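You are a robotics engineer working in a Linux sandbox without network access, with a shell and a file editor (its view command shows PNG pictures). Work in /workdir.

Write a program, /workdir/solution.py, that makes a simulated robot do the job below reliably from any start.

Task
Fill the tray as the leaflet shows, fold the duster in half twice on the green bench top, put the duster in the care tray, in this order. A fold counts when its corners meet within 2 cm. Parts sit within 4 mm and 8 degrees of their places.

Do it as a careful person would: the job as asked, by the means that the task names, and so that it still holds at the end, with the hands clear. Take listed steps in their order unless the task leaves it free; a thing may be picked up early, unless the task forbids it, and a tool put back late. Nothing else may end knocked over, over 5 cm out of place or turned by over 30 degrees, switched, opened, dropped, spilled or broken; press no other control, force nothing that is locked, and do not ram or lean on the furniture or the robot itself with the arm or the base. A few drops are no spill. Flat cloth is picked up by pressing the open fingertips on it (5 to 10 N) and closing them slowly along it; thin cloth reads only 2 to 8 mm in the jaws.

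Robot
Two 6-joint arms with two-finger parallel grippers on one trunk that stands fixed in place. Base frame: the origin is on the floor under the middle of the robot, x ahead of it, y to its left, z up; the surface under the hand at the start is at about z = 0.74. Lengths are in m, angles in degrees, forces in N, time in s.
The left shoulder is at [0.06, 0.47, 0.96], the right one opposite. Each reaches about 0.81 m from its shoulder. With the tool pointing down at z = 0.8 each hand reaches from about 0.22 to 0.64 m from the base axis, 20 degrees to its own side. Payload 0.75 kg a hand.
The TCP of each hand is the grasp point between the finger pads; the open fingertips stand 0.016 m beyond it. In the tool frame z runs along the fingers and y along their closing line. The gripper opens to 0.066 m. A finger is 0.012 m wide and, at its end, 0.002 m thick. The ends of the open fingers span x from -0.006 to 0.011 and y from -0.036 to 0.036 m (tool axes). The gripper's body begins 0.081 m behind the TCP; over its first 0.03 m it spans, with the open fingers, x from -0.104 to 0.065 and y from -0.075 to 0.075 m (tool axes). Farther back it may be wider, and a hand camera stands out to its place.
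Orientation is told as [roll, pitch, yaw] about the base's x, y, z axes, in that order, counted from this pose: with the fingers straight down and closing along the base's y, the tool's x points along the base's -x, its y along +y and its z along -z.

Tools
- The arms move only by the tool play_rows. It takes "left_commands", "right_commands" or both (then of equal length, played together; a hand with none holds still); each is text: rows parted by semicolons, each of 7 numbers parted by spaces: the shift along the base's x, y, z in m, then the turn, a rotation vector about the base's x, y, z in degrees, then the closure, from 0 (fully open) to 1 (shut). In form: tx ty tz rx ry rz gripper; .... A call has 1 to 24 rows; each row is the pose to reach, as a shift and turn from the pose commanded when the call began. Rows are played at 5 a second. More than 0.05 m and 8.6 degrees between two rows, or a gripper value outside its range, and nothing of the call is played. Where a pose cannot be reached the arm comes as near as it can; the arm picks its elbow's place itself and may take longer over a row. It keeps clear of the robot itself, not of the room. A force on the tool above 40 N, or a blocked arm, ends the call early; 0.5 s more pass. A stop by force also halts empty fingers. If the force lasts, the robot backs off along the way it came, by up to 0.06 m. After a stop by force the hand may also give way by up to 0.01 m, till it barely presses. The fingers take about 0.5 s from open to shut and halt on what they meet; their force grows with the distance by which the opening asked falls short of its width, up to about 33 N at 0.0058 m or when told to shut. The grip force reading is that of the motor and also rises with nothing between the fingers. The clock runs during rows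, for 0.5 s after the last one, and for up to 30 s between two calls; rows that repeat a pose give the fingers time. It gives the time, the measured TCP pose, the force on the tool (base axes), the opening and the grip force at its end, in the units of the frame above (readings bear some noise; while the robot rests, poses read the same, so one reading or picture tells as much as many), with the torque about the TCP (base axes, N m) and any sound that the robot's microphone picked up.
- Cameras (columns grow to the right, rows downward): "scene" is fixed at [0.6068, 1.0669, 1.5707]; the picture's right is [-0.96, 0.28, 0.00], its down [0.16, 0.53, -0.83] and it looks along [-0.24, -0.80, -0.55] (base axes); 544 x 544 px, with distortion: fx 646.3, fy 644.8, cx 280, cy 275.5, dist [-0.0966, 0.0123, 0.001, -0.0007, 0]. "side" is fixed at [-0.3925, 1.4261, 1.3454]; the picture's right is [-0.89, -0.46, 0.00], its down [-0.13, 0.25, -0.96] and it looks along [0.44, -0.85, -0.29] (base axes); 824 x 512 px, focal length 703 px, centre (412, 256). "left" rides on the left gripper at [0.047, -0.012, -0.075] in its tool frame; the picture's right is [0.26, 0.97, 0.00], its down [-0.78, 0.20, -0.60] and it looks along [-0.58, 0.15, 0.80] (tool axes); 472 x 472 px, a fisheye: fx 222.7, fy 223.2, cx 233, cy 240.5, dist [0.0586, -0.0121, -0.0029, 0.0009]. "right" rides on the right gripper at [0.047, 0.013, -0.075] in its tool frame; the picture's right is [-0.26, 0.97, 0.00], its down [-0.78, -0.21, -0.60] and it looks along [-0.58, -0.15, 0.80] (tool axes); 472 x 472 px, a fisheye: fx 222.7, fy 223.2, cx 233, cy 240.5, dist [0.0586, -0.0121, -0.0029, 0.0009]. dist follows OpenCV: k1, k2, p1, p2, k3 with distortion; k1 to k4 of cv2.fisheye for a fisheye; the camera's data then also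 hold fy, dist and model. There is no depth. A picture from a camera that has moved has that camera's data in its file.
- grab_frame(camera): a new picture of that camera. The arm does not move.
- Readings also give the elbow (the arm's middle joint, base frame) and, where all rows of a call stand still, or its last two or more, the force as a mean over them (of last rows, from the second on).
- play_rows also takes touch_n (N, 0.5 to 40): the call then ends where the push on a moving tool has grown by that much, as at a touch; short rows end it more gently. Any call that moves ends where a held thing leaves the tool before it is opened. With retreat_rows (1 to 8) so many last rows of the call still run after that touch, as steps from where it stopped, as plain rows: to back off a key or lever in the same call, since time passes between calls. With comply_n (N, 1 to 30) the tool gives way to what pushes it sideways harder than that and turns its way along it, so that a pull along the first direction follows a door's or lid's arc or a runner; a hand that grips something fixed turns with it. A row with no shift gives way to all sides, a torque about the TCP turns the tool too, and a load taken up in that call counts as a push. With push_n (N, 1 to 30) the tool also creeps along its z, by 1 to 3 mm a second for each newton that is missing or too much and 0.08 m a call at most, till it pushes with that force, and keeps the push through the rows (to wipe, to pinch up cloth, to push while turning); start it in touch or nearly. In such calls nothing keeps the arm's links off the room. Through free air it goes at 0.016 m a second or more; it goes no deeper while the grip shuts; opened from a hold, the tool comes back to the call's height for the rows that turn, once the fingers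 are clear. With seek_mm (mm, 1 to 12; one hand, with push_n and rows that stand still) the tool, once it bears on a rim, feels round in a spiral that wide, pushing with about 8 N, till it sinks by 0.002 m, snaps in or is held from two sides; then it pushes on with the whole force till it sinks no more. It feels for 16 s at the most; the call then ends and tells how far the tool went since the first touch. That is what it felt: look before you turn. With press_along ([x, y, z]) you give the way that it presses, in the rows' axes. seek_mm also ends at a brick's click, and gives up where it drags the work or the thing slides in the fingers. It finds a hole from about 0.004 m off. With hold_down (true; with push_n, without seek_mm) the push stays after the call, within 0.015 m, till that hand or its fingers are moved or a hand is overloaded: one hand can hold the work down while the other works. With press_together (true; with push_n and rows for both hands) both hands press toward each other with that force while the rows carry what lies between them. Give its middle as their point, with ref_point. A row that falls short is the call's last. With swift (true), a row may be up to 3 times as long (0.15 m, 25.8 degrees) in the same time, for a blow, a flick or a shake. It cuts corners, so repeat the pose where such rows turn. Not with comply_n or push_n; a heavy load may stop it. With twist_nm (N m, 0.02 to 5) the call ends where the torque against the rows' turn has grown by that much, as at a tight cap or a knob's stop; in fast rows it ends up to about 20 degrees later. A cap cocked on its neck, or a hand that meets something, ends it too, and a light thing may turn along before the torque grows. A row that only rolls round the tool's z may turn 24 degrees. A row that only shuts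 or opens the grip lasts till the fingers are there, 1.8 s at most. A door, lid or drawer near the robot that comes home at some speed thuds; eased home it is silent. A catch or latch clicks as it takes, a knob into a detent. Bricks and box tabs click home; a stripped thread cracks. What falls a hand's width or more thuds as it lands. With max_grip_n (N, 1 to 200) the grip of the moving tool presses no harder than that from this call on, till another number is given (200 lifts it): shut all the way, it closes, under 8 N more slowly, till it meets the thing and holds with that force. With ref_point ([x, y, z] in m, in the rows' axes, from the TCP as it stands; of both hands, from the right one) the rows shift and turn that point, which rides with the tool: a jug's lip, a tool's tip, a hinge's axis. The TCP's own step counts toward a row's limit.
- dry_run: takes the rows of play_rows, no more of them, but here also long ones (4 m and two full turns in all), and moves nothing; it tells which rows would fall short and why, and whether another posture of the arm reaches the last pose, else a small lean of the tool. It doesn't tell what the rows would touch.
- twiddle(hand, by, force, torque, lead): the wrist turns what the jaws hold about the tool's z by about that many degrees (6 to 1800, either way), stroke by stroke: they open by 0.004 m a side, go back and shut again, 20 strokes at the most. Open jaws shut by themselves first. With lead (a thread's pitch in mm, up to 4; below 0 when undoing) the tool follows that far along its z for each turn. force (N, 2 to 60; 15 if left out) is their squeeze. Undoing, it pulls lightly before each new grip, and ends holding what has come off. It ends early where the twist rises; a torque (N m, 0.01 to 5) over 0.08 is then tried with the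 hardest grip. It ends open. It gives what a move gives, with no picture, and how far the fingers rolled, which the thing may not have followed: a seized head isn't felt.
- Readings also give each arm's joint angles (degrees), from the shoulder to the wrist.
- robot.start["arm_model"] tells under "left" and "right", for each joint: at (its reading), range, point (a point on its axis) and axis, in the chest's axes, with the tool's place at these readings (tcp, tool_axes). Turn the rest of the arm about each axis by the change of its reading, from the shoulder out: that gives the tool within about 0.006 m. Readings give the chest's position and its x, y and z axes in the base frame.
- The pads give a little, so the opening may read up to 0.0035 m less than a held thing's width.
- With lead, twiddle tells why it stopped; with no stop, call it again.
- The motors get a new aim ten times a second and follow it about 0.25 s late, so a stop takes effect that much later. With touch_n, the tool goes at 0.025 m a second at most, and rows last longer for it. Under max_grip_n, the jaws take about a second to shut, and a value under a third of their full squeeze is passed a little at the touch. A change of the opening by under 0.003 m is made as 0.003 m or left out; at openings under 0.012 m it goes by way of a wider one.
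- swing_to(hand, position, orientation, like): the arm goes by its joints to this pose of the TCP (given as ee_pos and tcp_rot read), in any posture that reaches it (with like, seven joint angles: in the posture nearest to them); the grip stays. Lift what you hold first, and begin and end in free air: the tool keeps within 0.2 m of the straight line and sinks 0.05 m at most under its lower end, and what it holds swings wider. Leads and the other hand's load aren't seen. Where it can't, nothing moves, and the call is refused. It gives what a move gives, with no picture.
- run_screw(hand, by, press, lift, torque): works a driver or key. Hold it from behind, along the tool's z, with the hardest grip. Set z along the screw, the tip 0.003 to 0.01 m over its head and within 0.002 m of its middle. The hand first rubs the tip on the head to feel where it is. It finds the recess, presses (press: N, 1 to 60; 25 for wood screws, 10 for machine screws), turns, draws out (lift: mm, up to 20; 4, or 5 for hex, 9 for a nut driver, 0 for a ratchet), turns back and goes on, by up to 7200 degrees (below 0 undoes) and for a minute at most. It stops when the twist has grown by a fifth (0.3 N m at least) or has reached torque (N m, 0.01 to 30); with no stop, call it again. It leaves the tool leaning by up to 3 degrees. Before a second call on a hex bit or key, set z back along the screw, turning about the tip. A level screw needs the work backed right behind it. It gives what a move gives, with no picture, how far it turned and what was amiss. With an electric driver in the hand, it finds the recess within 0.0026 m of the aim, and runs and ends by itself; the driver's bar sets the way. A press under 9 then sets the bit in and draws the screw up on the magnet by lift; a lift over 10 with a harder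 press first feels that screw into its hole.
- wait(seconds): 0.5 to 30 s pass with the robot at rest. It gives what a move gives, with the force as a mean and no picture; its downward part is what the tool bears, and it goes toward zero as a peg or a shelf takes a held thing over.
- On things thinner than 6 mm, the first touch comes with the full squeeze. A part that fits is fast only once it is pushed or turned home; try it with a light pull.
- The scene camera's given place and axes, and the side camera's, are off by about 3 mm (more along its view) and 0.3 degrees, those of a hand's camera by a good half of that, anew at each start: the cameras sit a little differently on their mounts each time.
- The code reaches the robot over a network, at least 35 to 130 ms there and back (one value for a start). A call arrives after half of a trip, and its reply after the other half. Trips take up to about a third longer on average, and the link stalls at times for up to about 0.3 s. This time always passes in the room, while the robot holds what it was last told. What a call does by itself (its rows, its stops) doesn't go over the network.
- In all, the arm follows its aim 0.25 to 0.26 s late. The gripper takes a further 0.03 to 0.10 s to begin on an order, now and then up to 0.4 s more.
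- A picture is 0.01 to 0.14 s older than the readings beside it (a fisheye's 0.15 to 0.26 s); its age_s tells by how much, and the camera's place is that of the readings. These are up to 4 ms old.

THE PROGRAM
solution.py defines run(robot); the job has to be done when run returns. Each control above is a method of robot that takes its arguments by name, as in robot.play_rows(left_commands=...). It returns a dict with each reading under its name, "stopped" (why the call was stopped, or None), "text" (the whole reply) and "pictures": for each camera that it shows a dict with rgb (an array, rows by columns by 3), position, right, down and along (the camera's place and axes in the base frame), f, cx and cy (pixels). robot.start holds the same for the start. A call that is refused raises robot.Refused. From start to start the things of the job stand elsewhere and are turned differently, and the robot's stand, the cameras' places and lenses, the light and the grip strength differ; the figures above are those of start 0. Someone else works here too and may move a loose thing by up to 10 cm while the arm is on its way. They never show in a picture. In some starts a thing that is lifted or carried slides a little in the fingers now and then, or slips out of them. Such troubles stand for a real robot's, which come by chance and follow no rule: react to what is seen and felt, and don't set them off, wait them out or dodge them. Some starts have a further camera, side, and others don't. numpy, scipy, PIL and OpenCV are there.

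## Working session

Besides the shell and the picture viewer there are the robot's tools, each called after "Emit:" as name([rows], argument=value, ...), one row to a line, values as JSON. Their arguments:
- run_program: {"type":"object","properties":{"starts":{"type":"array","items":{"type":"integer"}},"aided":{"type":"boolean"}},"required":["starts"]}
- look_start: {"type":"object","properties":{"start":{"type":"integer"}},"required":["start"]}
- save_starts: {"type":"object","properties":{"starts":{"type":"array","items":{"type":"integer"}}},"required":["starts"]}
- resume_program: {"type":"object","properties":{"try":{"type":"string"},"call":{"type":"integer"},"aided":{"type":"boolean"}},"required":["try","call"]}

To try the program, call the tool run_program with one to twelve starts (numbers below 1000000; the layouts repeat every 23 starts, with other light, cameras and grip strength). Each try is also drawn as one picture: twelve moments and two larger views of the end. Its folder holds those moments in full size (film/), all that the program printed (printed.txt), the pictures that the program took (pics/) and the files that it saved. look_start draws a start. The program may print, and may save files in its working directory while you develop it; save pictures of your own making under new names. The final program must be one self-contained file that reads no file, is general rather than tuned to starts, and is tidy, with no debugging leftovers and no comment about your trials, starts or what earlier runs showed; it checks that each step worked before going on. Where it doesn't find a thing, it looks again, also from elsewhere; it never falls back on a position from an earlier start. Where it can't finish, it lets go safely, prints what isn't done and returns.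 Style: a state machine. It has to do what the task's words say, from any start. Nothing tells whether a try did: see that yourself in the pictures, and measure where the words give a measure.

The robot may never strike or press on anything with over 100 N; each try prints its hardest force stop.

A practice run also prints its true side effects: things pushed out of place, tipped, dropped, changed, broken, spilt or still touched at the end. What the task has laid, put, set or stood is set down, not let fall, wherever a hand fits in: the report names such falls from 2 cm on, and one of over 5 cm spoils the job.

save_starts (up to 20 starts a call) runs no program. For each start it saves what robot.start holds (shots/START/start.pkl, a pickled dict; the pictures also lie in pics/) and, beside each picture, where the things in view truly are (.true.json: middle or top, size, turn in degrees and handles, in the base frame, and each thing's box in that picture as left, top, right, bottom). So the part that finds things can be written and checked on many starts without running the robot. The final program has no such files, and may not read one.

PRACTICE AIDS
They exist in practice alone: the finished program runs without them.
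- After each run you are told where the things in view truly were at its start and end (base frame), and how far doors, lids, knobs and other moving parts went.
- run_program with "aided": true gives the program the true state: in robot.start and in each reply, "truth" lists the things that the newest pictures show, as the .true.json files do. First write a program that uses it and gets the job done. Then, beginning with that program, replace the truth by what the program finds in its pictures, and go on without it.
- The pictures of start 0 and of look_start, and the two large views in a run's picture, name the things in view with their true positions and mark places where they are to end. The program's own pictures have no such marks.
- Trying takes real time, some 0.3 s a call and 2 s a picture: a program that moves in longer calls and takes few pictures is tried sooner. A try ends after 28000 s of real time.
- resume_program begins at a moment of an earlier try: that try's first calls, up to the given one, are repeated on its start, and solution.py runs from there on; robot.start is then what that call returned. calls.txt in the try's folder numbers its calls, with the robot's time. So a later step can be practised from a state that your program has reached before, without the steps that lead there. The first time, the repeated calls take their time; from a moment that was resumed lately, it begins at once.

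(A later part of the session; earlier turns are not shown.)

View /workdir/dev/a.png

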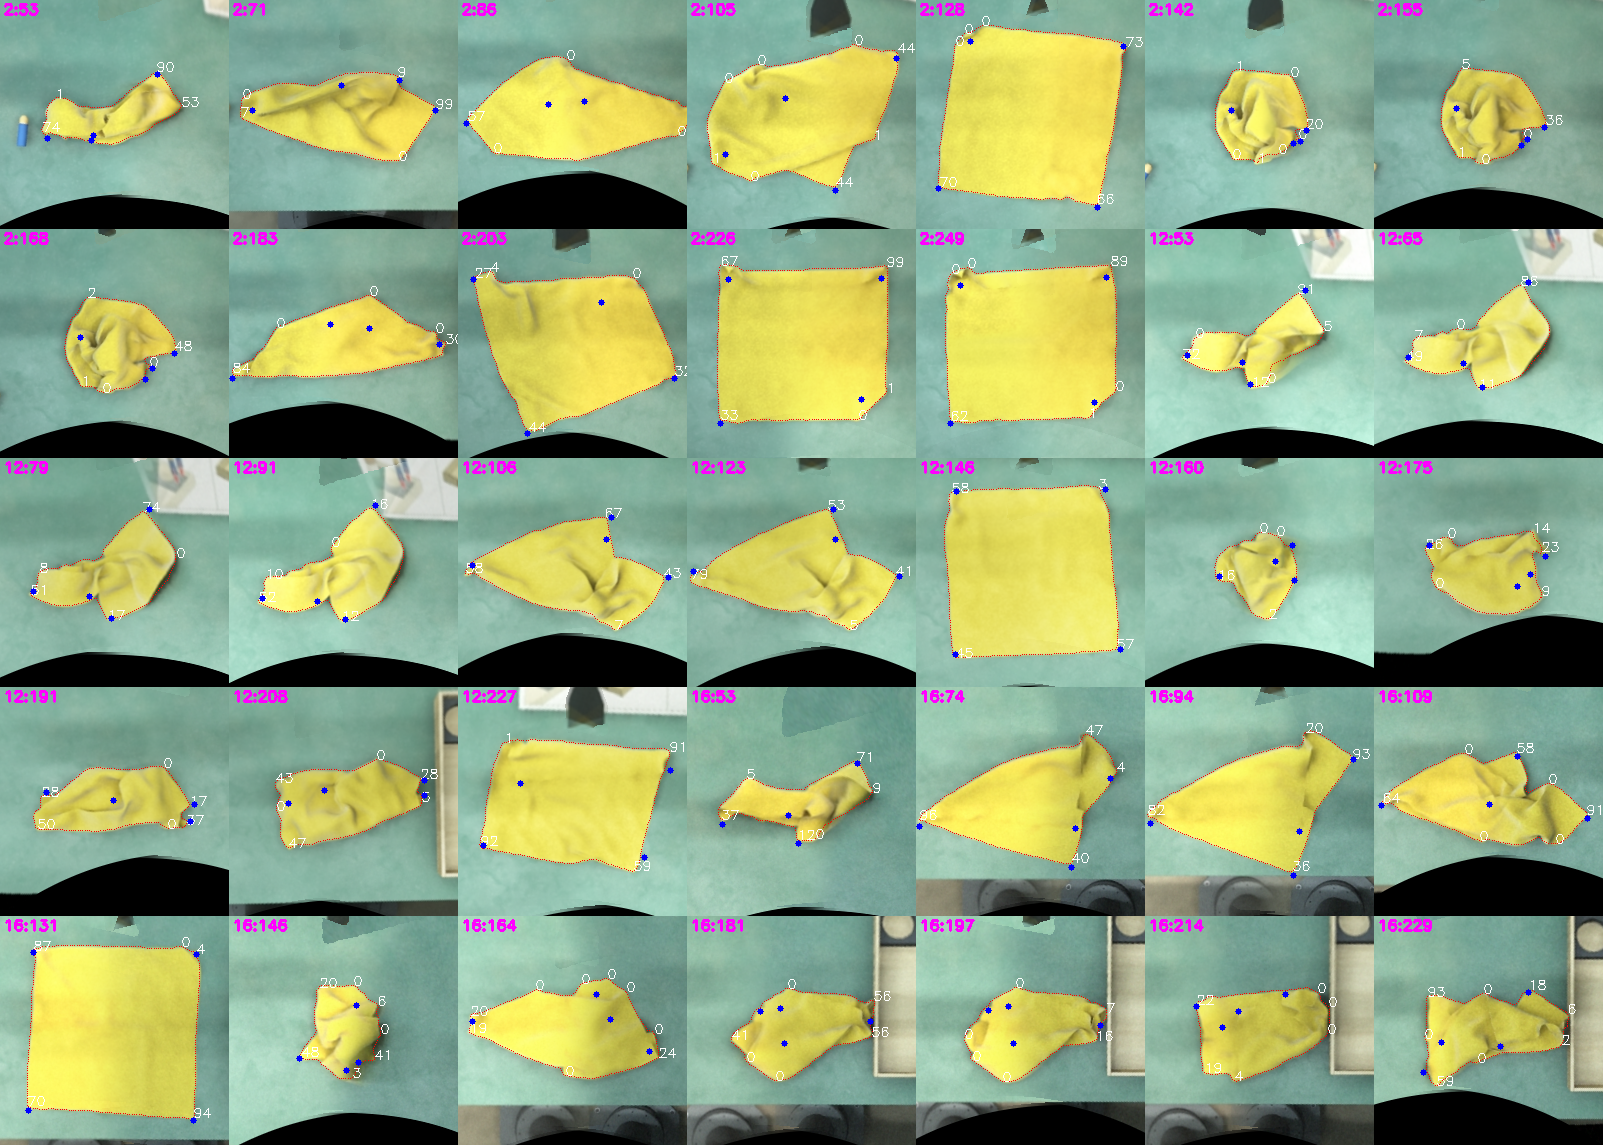

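```bash
cd /workdir; ls; wc -l src/*.py dev/*.py; cat src/s1_core.py
```

```text
dev
pics
runs
shots
solution.py
src
start0
   205 src/s1_core.py
   204 src/s1b_shapes.py
   454 src/s2_body.py
   133 src/s3_site.py
    76 src/s3b_outline.py
   286 src/s4_parts.py
   163 src/s5_cloth.py
    31 src/s9_main.py
    16 dev/all.py
   118 dev/base.py
    51 dev/cl.py
    53 dev/cx.py
    42 dev/data.py
    18 dev/e1.py
    35 dev/e2.py
    19 dev/e3.py
     9 dev/ed.py
    44 dev/ev.py
    23 dev/exp_c1.py
    47 dev/exp_c2.py
    33 dev/exp_c3.py
    23 dev/exp_cal.py
    46 dev/exp_f1.py
    44 dev/exp_p1.py
    91 dev/fit0.py
    28 dev/fit1.py
    23 dev/fit2.py
    21 dev/harness.py
    25 dev/mock.py
    17 dev/montage.py
    23 dev/pins.py
    32 dev/replay.py
    31 dev/rs.py
    18 dev/sh.py
    12 dev/show.py
  1552 dev/sol.py
    22 dev/t1.py
    33 dev/t10.py
    30 dev/t11.py
    29 dev/t12.py
    15 dev/t13.py
     9 dev/t14.py
    14 dev/t15.py
    16 dev/t16.py
    53 dev/t17.py
    15 dev/t18.py
    18 dev/t19.py
    27 dev/t2.py
    29 dev/t20.py
    19 dev/t21.py
    19 dev/t3.py
    12 dev/t4.py
    20 dev/t5.py
    22 dev/t6.py
    19 dev/t7.py
    22 dev/t8.py
    39 dev/t9.py
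    49 dev/tops.py
    10 dev/zoom.py
  4587 total
from enum import Enum, auto

import cv2
import numpy as np
from scipy.spatial.transform import Rotation

BENCH_Z = 0.74
FULL_OPEN = 0.066
TIP = 0.016                       # the fingertips stand this far beyond the TCP
UP = np.array([0.0, 0.0, 1.0])
FINGERS_DOWN = np.diag([-1.0, 1.0, -1.0])


class Setback(Exception):
    """A step did not work; the state machine decides what comes next."""


# ---------------------------------------------------------------- geometry

def unit(v):
    v = np.asarray(v, float)
    return v / (np.linalg.norm(v, axis=-1, keepdims=True) + 1e-12)


def dist(a, b):
    return float(np.linalg.norm(np.subtract(a, b)))


def heading(v):
    return float(np.degrees(np.arctan2(v[1], v[0])))


def along(angle):
    return np.array([np.cos(np.radians(angle)), np.sin(np.radians(angle)), 0.0])


def wrap(angle, period=360):
    return (angle + period / 2) % period - period / 2


def at(xy, height=0.0):
    """The point so high above the bench."""
    return np.array([xy[0], xy[1], BENCH_Z + height])


def turn(vector):
    return Rotation.from_rotvec(vector, degrees=True).as_matrix()


def turn_vector(rot):
    return Rotation.from_matrix(rot).as_rotvec(degrees=True)


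def pose(pos, rot=np.eye(3)):
    frame = np.eye(4)
    frame[:3, :3], frame[:3, 3] = rot, pos
    return frame


def apply(frame, points):
    return np.asarray(points) @ frame[:3, :3].T + frame[:3, 3]


def inverse(frame):
    return pose(-frame[:3, :3].T @ frame[:3, 3], frame[:3, :3].T)


def shifted(frame, shift):
    return pose(frame[:3, 3] + shift, frame[:3, :3])


def raised(frame, height):
    """The frame, lifted if it is lower than so much above the bench."""
    return shifted(frame, UP * max(0.0, BENCH_Z + height - frame[2, 3]))


def tilt(frame):
    return float(np.degrees(np.arccos(np.clip(frame[2, 2], -1, 1))))


def from_line(points, start, end):
    """How far these points are from a stretch of line."""
    run = np.subtract(end, start)
    share = np.clip((points - start) @ run / (run @ run + 1e-12), 0, 1)
    return np.linalg.norm(points - start - share[..., None] * run, axis=-1)


def nudged(frame, step):
    """The frame shifted (m) and turned about its own origin (degrees)."""
    return pose(frame[:3, 3] + step[:3], turn(step[3:]) @ frame[:3, :3])


def offset(start, end):
    """The step that nudges start into end."""
    return np.r_[end[:3, 3] - start[:3, 3], turn_vector(end[:3, :3] @ start[:3, :3].T)]


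def tool(pos, yaw=0.0, lean=0.0, toward=None):
    """A TCP pose with the fingers down, their tips leaning toward a heading."""
    axis = along((yaw if toward is None else toward) - 90)
    return pose(pos, turn(lean * axis) @ turn(yaw * UP) @ FINGERS_DOWN)


# ---------------------------------------------------------------- the arms

class Arm:
    """Kinematics of one arm, with a model of how the true hand lies off its readings.

    The model's terms: six joint offsets, four sags under gravity, an offset of the tool and one of the shoulder."""

    JOINTS = [0, 1, 3, 4, 5, 6]
    LONGEST = 0.582               # from shoulder to wrist, with some bend left in the elbow
    SPREAD = np.array([1.3, 1.0, 1.0, 4.0, 2.0, 2.5] + [1.2] * 4
                      + [0.003] * 3 + [0.3, 0.3, 0.5] + [0.002] * 3 + [0.3] * 3)

    def __init__(self, side, start):
        model = start["arm_model"][side]
        chest = pose(start["chest position"], np.array(start["chest axes"]).T)
        self.side = side
        self.axis = unit(np.array(model["axis"])[self.JOINTS] @ chest[:3, :3].T)
        self.point = apply(chest, np.array(model["point"])[self.JOINTS])
        self.zero = np.array(model["at"])[self.JOINTS]
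        self.range = np.array(model["range"])[self.JOINTS]
        self.home = chest @ pose(model["tcp"], Rotation.from_matrix(np.array(model["tool_axes"]).T).as_matrix())
        self.shoulder = self.point[1]
        self.errors = np.zeros(len(self.SPREAD))
        self.camera_shift = np.zeros(3)
        self.bench_tone = None    # the bench's colour in this hand's camera
        self.aim_width = start[side + "_gripper_width"]
        self.read(start)

    def read(self, reply):
        side = self.side
        rot = Rotation.from_euler("xyz", reply[side + "_tcp_rot"], degrees=True).as_matrix()
        self.reading = pose(reply[side + "_ee_pos"], rot @ FINGERS_DOWN)
        self.joints = np.array(reply[side + "_joint angles"])[self.JOINTS]
        self.width = reply[side + "_gripper_width"]
        self.force = np.array(reply[side + "_ft_force"])

    def chain(self, joints):
        """The TCP pose, and each joint's axis and a point on it."""
        rot, shift, axes, points = np.eye(3), np.zeros(3), [], []
        for axis, point, step in zip(self.axis, self.point, turn(self.axis * (joints - self.zero)[:, None])):
            axes.append(rot @ axis)
            points.append(rot @ point + shift)
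            shift = shift + rot @ (point - step @ point)
            rot = rot @ step
        return pose(shift, rot) @ self.home, np.array(axes), np.array(points)

    @staticmethod
    def jacobian(tcp, axes, points):
        return np.vstack([np.radians(np.cross(axes, tcp[:3, 3] - points)).T, axes.T])

    def correction(self, joints):
        """The transform from read to true poses in this posture, and its slope by the model's terms."""
        tcp, axes, points = self.chain(joints)
        e = self.errors
        lever = np.einsum("ij,ij->i", np.cross(tcp[:3, 3] - points[1:5], -UP), axes[1:5])
        true, axes, points = self.chain(joints + e[:6] + np.r_[0, e[6:10] * lever, 0])
        stand = pose(self.shoulder + e[16:19], turn(e[19:])) @ pose(-self.shoulder)
        true = stand @ true @ pose(e[10:13], turn(e[13:16]))
        by_joint = self.jacobian(true, axes, points)
        by_stand = np.eye(6)
        by_stand[:3, 3:] = np.radians(np.cross(np.eye(3), true[:3, 3] - self.shoulder)).T
        slope = np.hstack([by_joint, by_joint[:, 1:5] * lever, np.kron(np.eye(2), true[:3, :3]), by_stand])
        return true @ inverse(tcp), slope

    @property
    def pose(self):
        return self.correction(self.joints)[0] @ self.reading

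    @property
    def pos(self):
        return self.pose[:3, 3]

    def solve(self, target, joints):
        """Joint angles for a read pose, found from a nearby posture."""
        for _ in range(25):
            tcp, axes, points = self.chain(joints)
            weight = np.array([200.0] * 3 + [1.0] * 3)
            miss = offset(tcp, target) * weight
            if np.abs(miss).max() < 0.02:
                break
            slope = self.jacobian(tcp, axes, points) * weight[:, None]
            step = np.linalg.solve(slope.T @ slope + 1e-3 * np.eye(6), slope.T @ miss)
            joints = joints + step * min(1, 25 / np.abs(step).max())
        return joints

    def as_read(self, target, joints):
        """The reading at which the hand truly stands at target, and the joint angles there."""
        aim = target
        for _ in range(2):
            joints = self.solve(aim, joints)
            aim = inverse(self.correction(joints)[0]) @ target
        return aim, joints

    def azimuth(self, pos):
        return heading(np.subtract(pos[:2], self.shoulder[:2]))

    def stretch(self, target):
        """How far the wrist is from the shoulder."""
        return dist(apply(target, [0, 0, -0.2]), self.shoulder)

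    def reaches(self, target):
        return self.stretch(target) < self.LONGEST
```

```bash
cd /workdir; cat src/s2_body.py
```

```text
# ---------------------------------------------------------------- pictures

def sample(image, pixels):
    if not pixels.size:
        return np.zeros(pixels.shape[:-1] + image.shape[2:], image.dtype)
    flat = np.asarray(pixels, np.float32).reshape(len(pixels), -1, 2)
    return cv2.remap(image, flat, None, cv2.INTER_LINEAR).reshape(pixels.shape[:-1] + image.shape[2:])


class Fit:
    """A thing's pose as a picture shows it. root and rest are the picture's evidence: |root @ step - rest| is least."""

    def __init__(self, shape, frame, root, rest, found, share):
        self.shape, self.frame, self.root, self.rest, self.found, self.share = shape, frame, root, rest, found, share
        self.rate = 0.0

    @property
    def pos(self):
        return self.frame[:3, 3]

    def good(self, share=0.55, found=20):
        return self.share >= share and self.found >= found


class Picture:
    """A fisheye picture of a hand camera. Its frame has x to the right, y down and z along the view."""

    def __init__(self, shot, arm):
        self.rgb = shot["rgb"].astype(np.float32)
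        self.focal = np.array([shot["f"], shot["fy"]])
        self.middle = np.array([shot["cx"], shot["cy"]])
        self.bend = np.array(shot["dist"], float)
        axes = Rotation.from_matrix(np.array([shot["right"], shot["down"], shot["along"]]).T).as_matrix()
        self.mount = shifted(inverse(arm.reading) @ pose(shot["position"], axes), arm.camera_shift)
        self.arm, self.reading, self.joints, self.width = arm, arm.reading, arm.joints, arm.width
        self.place(arm.pose)
        self.tones = self.colour_tones()
        self.maps = {}
        self.open = np.zeros(self.rgb.shape[:2], np.uint8)
        cv2.circle(self.open, tuple(self.middle.astype(int)), int(1.15 * self.focal[0]), 1, -1)
        self.open[int(0.88 * len(self.open)):] = self.open[:3] = self.open[:, :3] = self.open[:, -3:] = 0
        self.whole = self.open.copy()
        fingers = Fingers(self.width)
        for points in fingers.both(fingers.WEDGE) + fingers.both(fingers.KNUCKLE):
            self.hide(apply(self.hand, points))
        self.clear = self.open.copy()

    def colour_tones(self):
        logs = np.log(cv2.GaussianBlur(self.rgb, (0, 0), 0.8) + 8)
        tones = np.dstack([logs[..., 0] - logs[..., 1], logs[..., 2] - logs[..., 1], logs[..., 1]])
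        few = tones[::4, ::4].reshape(-1, 3)
        green = few[(few[:, 0] < -0.1) & (few[:, 1] < 0.03) & (few[:, 1] > -0.35) & (few[:, 2] > 4.2)]
        if len(green) > 1500 or (self.arm.bench_tone is None and len(green)):
            self.arm.bench_tone = np.r_[np.median(green[:, :2], axis=0), np.percentile(green[:, 2], 70)].astype(np.float32)
        return tones if self.arm.bench_tone is None else tones - self.arm.bench_tone

    def like(self, colour):
        if colour not in self.maps:
            self.maps[colour] = likeness(self.tones, colour)
        return self.maps[colour]

    def place(self, hand):
        """Takes the picture as made with the TCP at this pose."""
        self.hand = hand
        self.frame = hand @ self.mount
        self.pos = self.frame[:3, 3]

    def stretch(self, angle):
        return np.polyval(np.r_[self.bend[::-1], 1.0], angle * angle)

    def pixels(self, points):
        q = (np.asarray(points) - self.pos) @ self.frame[:3, :3]
        side = np.hypot(q[..., 0], q[..., 1]) + 1e-12
        angle = np.minimum(np.arctan2(side, q[..., 2]), 1.6)
        return q[..., :2] * (angle * self.stretch(angle) / side)[..., None] * self.focal + self.middle

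    def rays(self, pixels):
        m = (np.asarray(pixels, float) - self.middle) / self.focal
        angle = radius = np.linalg.norm(m, axis=-1) + 1e-12
        for _ in range(5):
            angle = radius / self.stretch(angle)
        q = np.concatenate([m * (np.sin(angle) / radius)[..., None], np.cos(angle)[..., None]], axis=-1)
        return q @ self.frame[:3, :3].T

    def ground(self, pixels, height=0.0):
        """Where these pixels' rays are so high above the bench."""
        rays = self.rays(pixels)
        return self.pos + rays * ((BENCH_Z + height - self.pos[2]) / np.minimum(rays[..., 2], -0.05))[..., None]

    def hide(self, points):
        """Leaves out of account what the convex hull of these points covers."""
        way = unit(points - self.pos)
        view = unit(way.mean(axis=0))
        side = unit(np.cross(view, self.frame[:3, 0] + [0, 0, 0.1]))
        flat = way @ np.array([side, np.cross(view, side)]).T / np.maximum(way @ view, 0.05)[:, None]
        hull = points[cv2.convexHull(flat.astype(np.float32), returnPoints=False)[:, 0]]
        outline = hull[:, None] + (np.roll(hull, -1, axis=0) - hull)[:, None] * np.linspace(0, 1, 8)[:, None]
        outline = [self.pixels(outline.reshape(-1, 3)).round().astype(np.int32)]
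        cv2.fillPoly(self.open, outline, 0)
        cv2.polylines(self.open, outline, True, 0, 5)

    def sees(self, points):
        return sample(self.open, self.pixels(np.atleast_2d(points))) > 0

    def match(self, edges, reach, mask):
        """Looks for each edge within reach (px) of where it should be: its pixel, its normal and whether it is there."""
        pixels = self.pixels(edges.points)
        tangent = unit(self.pixels(edges.points + 1e-4 * edges.tangents) - pixels)
        normal = tangent[:, ::-1] * [1, -1]
        normal *= np.sign(((self.pixels(edges.points + 1e-4 * edges.across) - pixels) * normal).sum(1))[:, None]
        steps = np.arange(-reach - 3.5, reach + 3.6, 0.5)
        line = pixels[:, None] + steps[:, None] * normal[:, None]
        profile = sum(sample(self.rgb, line + side * tangent[:, None]) for side in (-1, 0, 1)) / 3
        change = np.linalg.norm(profile[:, 7:-3] - profile[:, 3:-7], axis=2)
        tones, clear, steps = sample(self.tones, line), sample(mask, line) > 0, steps[5:-5]
        before, after = tones[:, :-10], tones[:, 10:]
        known = (edges.after != ANY)[:, None]
        fitting = likeness(before, edges.before[:, None]) * np.where(
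            known, likeness(after, edges.after[:, None]), 1 - 0.8 * likeness(after, edges.before[:, None]))
        peak = (change >= np.roll(change, 1, axis=1)) & (change >= np.roll(change, -1, axis=1))
        score = np.minimum(change, 20 + 0.2 * change) * (0.15 + fitting) * peak * clear[:, 5:-5] * np.exp(-0.5 * (steps / reach) ** 2)
        best = score[:, 2:-2].argmax(axis=1) + 2
        rows, near = np.arange(len(best))[:, None], best[:, None] + np.arange(-2, 3)
        weight = change[rows, near] - change[rows, near].min(axis=1, keepdims=True) + 1e-6
        shift = (weight * steps[near]).sum(axis=1) / weight.sum(axis=1)
        return pixels + shift[:, None] * normal, normal, score[rows[:, 0], best] > 3.5

    def fit(self, shape, guess, spread, reaches=(4, 3, 2), mask=None):
        """Lays the shape's edges on the picture's. spread: how far off the guess may be, in its own axes."""
        mask = self.open if mask is None else mask
        frame, spread = guess, np.array(spread, float)
        prior = np.kron(np.eye(2), guess[:3, :3].T) / spread[:, None]
        for reach in reaches:
            edges = shape.edges(apply(inverse(frame), self.pos))
            edges = edges.only(sample(mask, self.pixels(apply(frame, edges.points))) > 0)
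            if len(edges.points) < 10:
                break
            targets, normals, there = self.match(edges.moved(frame), reach, mask)
            if there.sum() < 8:
                break
            own, targets, normals = edges.points[there], targets[there], normals[there]
            for _ in range(3):
                points = apply(frame, own)
                moved = self.pixels(points + 1e-5 * np.vstack([np.zeros(3), np.eye(3)])[:, None])
                miss = ((targets - moved[0]) * normals).sum(axis=1)
                slope = ((moved[1:] - moved[0]) * normals).sum(axis=2).T / 1e-5
                slope = np.hstack([slope, np.radians(np.cross(points - frame[:3, 3], slope))])
                weight = 1 / np.sqrt(1 + (3 * miss / reach) ** 2) / (0.12 * np.sqrt(len(miss)))
                step = np.linalg.lstsq(np.vstack([slope * weight[:, None], prior]),
                                       np.r_[miss * weight, prior @ offset(frame, guess)], rcond=None)[0]
                frame, miss = nudged(frame, step), miss - slope @ step
        else:
            basis, root = np.linalg.qr(slope * weight[:, None])
            found = int((np.abs(miss) < 1.0).sum())
            return Fit(shape, frame, root, basis.T @ (miss * weight), found, found / len(there))
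        return Fit(shape, guess, np.zeros((6, 6)), np.zeros(6), 0, 0.0)

    def camera_shift(self):
        """How far the camera sits off its stated place, as the open fingers show it; None if they don't."""
        fit = self.fit(Fingers(self.width), self.hand, [0.003] * 3 + [0.01] * 3, (10, 6, 3, 2), self.whole)
        return self.arm.camera_shift - apply(inverse(self.hand), fit.pos) if fit.good(0.75) else None

    def rate(self, shape, frame, shifts, margin):
        """How well the colours on both sides of its edges suit the shape at each of these shifts."""
        edges = shape.edges(apply(inverse(frame), self.pos)).moved(frame)
        edges = edges.only(slice(None, None, len(edges.points) // 60 + 1))
        across = unit(np.cross(edges.tangents, edges.points - self.pos))
        across *= margin * np.sign((across * edges.across).sum(axis=1))[:, None]
        first, second = (self.pixels(edges.points + side * across + shifts[:, None]) for side in (-1, 1))
        before, after = sample(self.tones, first), sample(self.tones, second)
        beyond = np.maximum(likeness(after, COLOUR["bench"]), 0.5 - 0.5 * likeness(after, edges.before))
        suits = likeness(before, edges.before) * np.where(edges.after == ANY, beyond, likeness(after, edges.after))
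        clear = (sample(self.open, first) > 0) & (sample(self.open, second) > 0)
        return (suits * clear).sum(axis=1) / (0.75 * clear.sum(axis=1) + 0.25 * len(across))

    def fit_part(self, part, guess, slack):
        fit = self.fit(part, guess, slack)
        fit.rate = self.rate(part, fit.frame, np.zeros((1, 3)), max(0.0015, 2 * dist(fit.pos, self.pos) / self.focal[0]))[0]
        return fit

    def search(self, part, stances, where, slack):
        """All parts of a kind that the picture shows, best first.

        stances: the poses to try, at x = y = 0; where: tells for points on the bench whether to look there."""
        rows, columns = np.nonzero(((self.like(part.key_colour) > 0.4) & (self.open > 0))[::2, ::2])
        candidates = []
        for stance in stances:
            key = apply(stance, UP * part.key_height)
            seeds = self.ground(np.c_[columns, rows] * 2, key[2] - BENCH_Z)[:, :2] - key[:2]
            seeds = seeds[where(seeds)]
            tiles = np.floor(seeds / 0.05)
            for tile in np.unique(tiles, axis=0):
                some = seeds[(tiles == tile).all(axis=1)]
                low, high = some.min(axis=0) - 0.008, some.max(axis=0) + 0.008
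                frame = shifted(stance, np.r_[(low + high) / 2, 0])
                margin = max(0.002, 2 * dist(frame[:3, 3], self.pos) / self.focal[0])
                grid = np.stack(np.meshgrid(*(np.arange(-h, h, margin) for h in (high - low) / 2), [0.0]), axis=-1).reshape(-1, 3)
                rates = self.rate(part, frame, grid, margin)
                candidates.append((rates.max(), shifted(frame, grid[rates.argmax()])))
        fits = []
        for rate, frame in sorted(candidates, key=lambda c: -c[0])[:8]:
            middle = apply(frame, UP * part.height / 2)
            if rate > 0.7 * part.least and all(dist(middle, apply(f.frame, UP * part.height / 2)) > 1.8 * part.radius for f in fits):
                fit = self.fit_part(part, frame, slack)
                if fit.good(0.45) and fit.rate > part.least:
                    fits.append(fit)
        return sorted(fits, key=lambda f: -f.rate * f.share)

    def scan(self, shape, frames, reach, step):
        """The best rated pose of a large shape, among these frames shifted by up to reach in x and y."""
        grid = np.stack(np.meshgrid(*(np.arange(-r, r + 1e-6, step) for r in reach), [0.0]), axis=-1).reshape(-1, 3)
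        rates = np.array([self.rate(shape, frame, grid, step) for frame in frames])
        which, where = np.unravel_index(rates.argmax(), rates.shape)
        return shifted(frames[which], grid[where])

    def fit_tray(self, guess):
        """The tray, if it is at the guess or was only pushed a little."""
        fit = self.fit(TRAY, guess, [0.005, 0.005, 0.0015, 0.5, 0.5, 2], (8, 5, 3, 2))
        if not fit.good(0.75, 35):
            rough = self.scan(TRAY, [nudged(guess, np.r_[np.zeros(5), yaw]) for yaw in (-3, 0, 3)], (0.024, 0.024), 0.003)
            fit = self.fit(TRAY, rough, [0.005, 0.005, 0.003, 1, 1, 2], (8, 5, 3, 2))
        return fit if fit.good(0.7, 35) else None

    def find_tray(self):
        rows, columns = np.nonzero(((self.like(COLOUR["wood"]) > 0.5) & (self.open > 0))[::4, ::4])
        spots = self.ground(np.c_[columns, rows] * 4, 0.01)
        spots = spots[(spots[:, 0] > 0.25) & (spots[:, 0] < 0.62) & (np.abs(spots[:, 1] - self.pos[1]) < 0.4)]
        if len(spots) < 60:
            return None
        frames = [pose(at(np.median(spots, axis=0)), turn(UP * yaw)) for yaw in range(-24, 25, 6)]
        rough = self.scan(TRAY, frames, (0.14, 0.14), 0.014)
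        rough = self.scan(TRAY, [nudged(rough, np.r_[np.zeros(5), yaw]) for yaw in (-4, -2, 0, 2, 4)], (0.018, 0.018), 0.006)
        fit = self.fit(TRAY, rough, [0.01, 0.01, 0.01, 4, 4, 3], (10, 8, 6, 4, 3, 2))
        return fit if fit.good(0.6, 50) else None

    def find_bench_edge(self):
        frames = [pose(at((0.25, self.pos[1])), turn(UP * yaw)) for yaw in range(-12, 13, 2)]
        fit = self.fit(BENCH, self.scan(BENCH, frames, (0.12, 0), 0.005), [0.01, 1e-4, 1e-4, 0.01, 0.01, 3], (6, 4, 2))
        return fit if fit.good(0.6, 30) else None


# ---------------------------------------------------------------- calibration

class Mark:
    """A thing at rest on the bench."""

    def __init__(self, shape, frame):
        self.shape = shape
        self.frame = pose(at(frame[:3, 3]), turn(UP * heading(frame[:3, 0])))
        self.first = self.frame
        self.quality = 0.0

    @property
    def pos(self):
        return self.frame[:3, 3]


class Atlas:
    """Fits the arms' models and the things' places together, so that all pictures of resting things agree."""

    JITTER = np.array([0.0007] * 3 + [0.15] * 3)     # what the arms' models leave unexplained
    GATE = 30

    def __init__(self, arms):
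        self.arms = arms
        self.terms = len(Arm.SPREAD)
        self.marks, self.views = [], []
        self.doubt = np.diag(np.tile(Arm.SPREAD, 2) ** 2)

    def hand(self, view):
        correction, slope = view["arm"].correction(view["joints"])
        return correction @ view["reading"], slope

    def evidence(self, view, sightings):
        """For each sighting: its misses, and their slopes by all unknowns and by the hand's pose."""
        hand, by_terms = self.hand(view)
        camera = hand @ view["mount"]
        first = self.terms * self.arms.index(view["arm"])
        for mark, seen, root, rest in sightings:
            seen, root = camera @ seen, root @ np.kron(np.eye(2), camera[:3, :3].T)
            by_hand = -root.copy()
            by_hand[:, 3:] -= root[:, :3] @ np.radians(np.cross(np.eye(3), seen[:3, 3] - hand[:3, 3])).T
            slope = np.zeros((6, len(self.doubt)))
            slope[:, first:first + self.terms] = by_hand @ by_terms
            place = 2 * self.terms + 3 * self.marks.index(mark)
            slope[:, place:place + 3] = root[:, [0, 1, 5]]
            yield root @ offset(seen, mark.frame) - rest, slope, by_hand * self.JITTER

    def solve(self, rounds):
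        for _ in range(rounds):
            loose = [[0.1, 0.1, 0.01 if isinstance(mark.shape, Round) else 10] for mark in self.marks]
            spread = np.concatenate([Arm.SPREAD] * 2 + loose)
            state = np.concatenate([arm.errors for arm in self.arms] + [offset(m.first, m.frame)[[0, 1, 5]] for m in self.marks])
            normal, pull = np.diag(1 / spread ** 2), -state / spread ** 2
            for view in self.views:
                if view["sightings"]:
                    miss, slope, jitter = (np.concatenate(c) for c in zip(*self.evidence(view, view["sightings"])))
                    weight = np.linalg.inv(np.diag(np.repeat(view["distrust"], 6)) + jitter @ jitter.T)
                    normal, pull = normal + slope.T @ weight @ slope, pull - slope.T @ weight @ miss
                    view["last"] = miss, slope, weight
            self.doubt = np.linalg.inv(normal)
            step = self.doubt @ pull
            for view in self.views:
                if view["sightings"]:
                    miss, slope, weight = view["last"]
                    left = (weight @ (miss + slope @ step)).reshape(-1, 6) * np.array(view["distrust"])[:, None]
                    view["distrust"] = list(1 + (left ** 2).sum(axis=1) / 6)
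            for i, arm in enumerate(self.arms):
                arm.errors = arm.errors + step[i * self.terms:(i + 1) * self.terms]
            for mark, (x, y, yaw) in zip(self.marks, step[2 * self.terms:].reshape(-1, 3)):
                mark.frame = nudged(mark.frame, np.array([x, y, 0, 0, 0, yaw]))

    def surprise(self, view, sighting):
        miss, slope, jitter = next(self.evidence(view, [sighting]))
        return miss @ np.linalg.solve(np.eye(6) + jitter @ jitter.T + slope @ self.doubt @ slope.T, miss)

    def add(self, picture, fits, known):
        """Takes in a picture's fits and gives the mark of each: one of the known ones, or a new one.

        The picture and the fits are moved to where the models now put them."""
        view = dict(arm=picture.arm, joints=picture.joints, reading=picture.reading, mount=picture.mount, sightings=[], distrust=[])
        self.views.append(view)
        to_camera, axes = inverse(picture.frame), np.kron(np.eye(2), picture.frame[:3, :3])
        marks = {}
        for batch in ([f for f in fits if f.shape is not STICK], [f for f in fits if f.shape is STICK]):
            for fit in batch:
                seen = (to_camera @ fit.frame, fit.root @ axes, fit.rest)
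                rated = [(self.surprise(view, (m, *seen)), m) for m in known if m.shape is fit.shape and m not in marks.values()]
                surprise, mark = min(rated, key=lambda r: r[0], default=(np.inf, None))
                if surprise > self.GATE:
                    mark = Mark(fit.shape, self.hand(view)[0] @ picture.mount @ seen[0])
                    self.marks.append(mark)
                    self.doubt = np.pad(self.doubt, (0, 3))
                mark.quality, marks[fit] = max(mark.quality, fit.rate * fit.share), mark
                view["sightings"].append((mark, *seen))
                view["distrust"].append(1.0)
            if batch:
                self.solve(3 if len(self.views) < 12 else 1)
        picture.place(self.hand(view)[0])
        for fit in fits:
            fit.frame = picture.frame @ to_camera @ fit.frame
        return [marks[fit] for fit in fits]


# ---------------------------------------------------------------- motion

class Body:
    """Moves both arms. All poses are true ones, as far as the arms' models know them."""

    def __init__(self, robot):
        self.robot = robot
        self.left, self.right = Arm("left", robot.start), Arm("right", robot.start)
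        self.arms = (self.left, self.right)

    def call(self, control, **arguments):
        try:
            reply = getattr(self.robot, control)(**arguments)
        except self.robot.Refused as refusal:
            raise Setback(f"{control} was refused: {refusal}")
        if "left_ee_pos" in reply:
            for arm in self.arms:
                arm.read(reply)
        return reply

    def picture(self, arm):
        return Picture(self.call("grab_frame", camera=arm.side)["pictures"][arm.side], arm)

    def play(self, rows, **options):
        """Plays rows of (read pose, opening) for each arm; tells why they ended early, if they did."""
        origin = {arm: arm.reading for arm in rows}
        for first in range(0, len(next(iter(rows.values()))), 24):
            commands = {}
            for arm, steps in rows.items():
                steps = steps[first:first + 24]
                numbers = [np.r_[offset(origin[arm], frame), np.clip(1 - width / FULL_OPEN, 0, 1)] for frame, width in steps]
                commands[arm.side + "_commands"] = ";".join(" ".join(f"{x:.5f}" for x in row) for row in numbers)
                origin[arm], arm.aim_width = steps[-1]
            reply = self.call("play_rows", **commands, **options)
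            short = [f"{key}: {why}" for key, why in reply.items() if "out of reach" in key]
            if reply["stopped"] or short:
                return reply["stopped"] or short[0]
        return None

    def move(self, paths, step=0.04, swing=8.0, rest=0, **options):
        """Takes each arm through its waypoints, all in step. A waypoint is a pose, or a pose and an opening."""
        legs = {}
        for arm, waypoints in paths.items():
            joints, width, legs[arm] = arm.joints, arm.aim_width, [(arm.reading, arm.aim_width)]
            for waypoint in waypoints:
                target, width = waypoint if isinstance(waypoint, tuple) else (waypoint, width)
                frame, joints = arm.as_read(target, joints)
                legs[arm].append((frame, width))
        rows = {arm: [] for arm in paths}
        for i in range(len(next(iter(paths.values())))):
            steps = {arm: offset(legs[arm][i][0], legs[arm][i + 1][0]) for arm in paths}
            count = int(max(max(dist(s[:3], 0) / step, dist(s[3:], 0) / swing) for s in steps.values())) + 1
            for arm in paths:
                (frame, width), last_width = legs[arm][i], legs[arm][i + 1][1]
                for share in np.arange(1, count + 1) / count:
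                    rows[arm].append((nudged(frame, share * steps[arm]), width + share * (last_width - width)))
        return self.play({arm: steps + steps[-1:] * rest for arm, steps in rows.items()}, **options)

    def go(self, paths, **options):
        """A move that has to come to its end."""
        stop = self.move(paths, **options)
        if stop:
            raise Setback(stop)

    def shift(self, steps, **options):
        """Plays steps as they are, counted from the present command."""
        return self.play({arm: [(nudged(arm.reading, np.r_[step, 0, 0, 0][:6]), arm.aim_width) for step in rows]
                          for arm, rows in steps.items()}, **options)

    def grip(self, widths, rest=1, **options):
        return self.play({arm: [(arm.reading, width)] * (1 + rest) for arm, width in widths.items()}, **options)

    def travel(self, arm, target, width=FULL_OPEN, level=0.145):
        """Takes an empty hand up, across and down."""
        self.go({arm: [raised(arm.pose, level), (raised(target, level), width), target]}, rest=1)

    def park(self, arm):
        """Takes a hand out of the other one's way."""
        side = np.sign(arm.shoulder[1])
        place = tool(at((0.33, 0.47 * side), 0.24))
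        if dist(arm.pos, place[:3, 3]) > 0.05:
            self.travel(arm, place)

    def other(self, arm):
        return self.left if arm is self.right else self.right

    def can_reach(self, arm, target):
        step = offset(arm.reading, arm.as_read(target, arm.joints)[0])
        row = " ".join(f"{x:.5f}" for x in np.r_[step, 1 - arm.aim_width / FULL_OPEN])
        return "every row is in reach" in self.call("dry_run", **{arm.side + "_commands": row})

    def come_down(self, arm, target, within=0.0008, tries=6):
        """Comes to the target from above, and again till it is hit.

        Friction leaves the same rest each time if every joint comes from the same side."""
        out = along(arm.azimuth(arm.pos))
        aside = np.r_[0.006 * out + 0.006 * np.cross(UP, out), -2.5 * out + 3 * UP]
        for attempt in range(tries):
            miss = offset(arm.pose, target)
            if attempt and dist(miss[:2], 0) < within + 0.0001 * attempt and abs(miss[2]) < 0.0025:
                break
            miss = offset(arm.reading, arm.as_read(target, arm.joints)[0]) * (0.8 if attempt > 1 else 1)
            course = [(0.6, 0.024), (1, 0.036), (1, 0.036), (0.6, 0.03), (0.25, 0.024), (0, 0.018), (0, 0.012), (0, 0.008), (0, 0.004), (0, 0)]
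            first = max(1, int(np.ceil(max(dist(miss[:3], 0) / 0.02, dist(miss[3:], 0) / 4))))
            rows = [np.r_[0, 0, rise, 0, 0, 0] + aside * share + miss for share, rise in course]
            stop = self.shift({arm: [rows[0] * (i + 1) / first for i in range(first)] + rows[1:]})
            if stop:
                raise Setback(stop)
```

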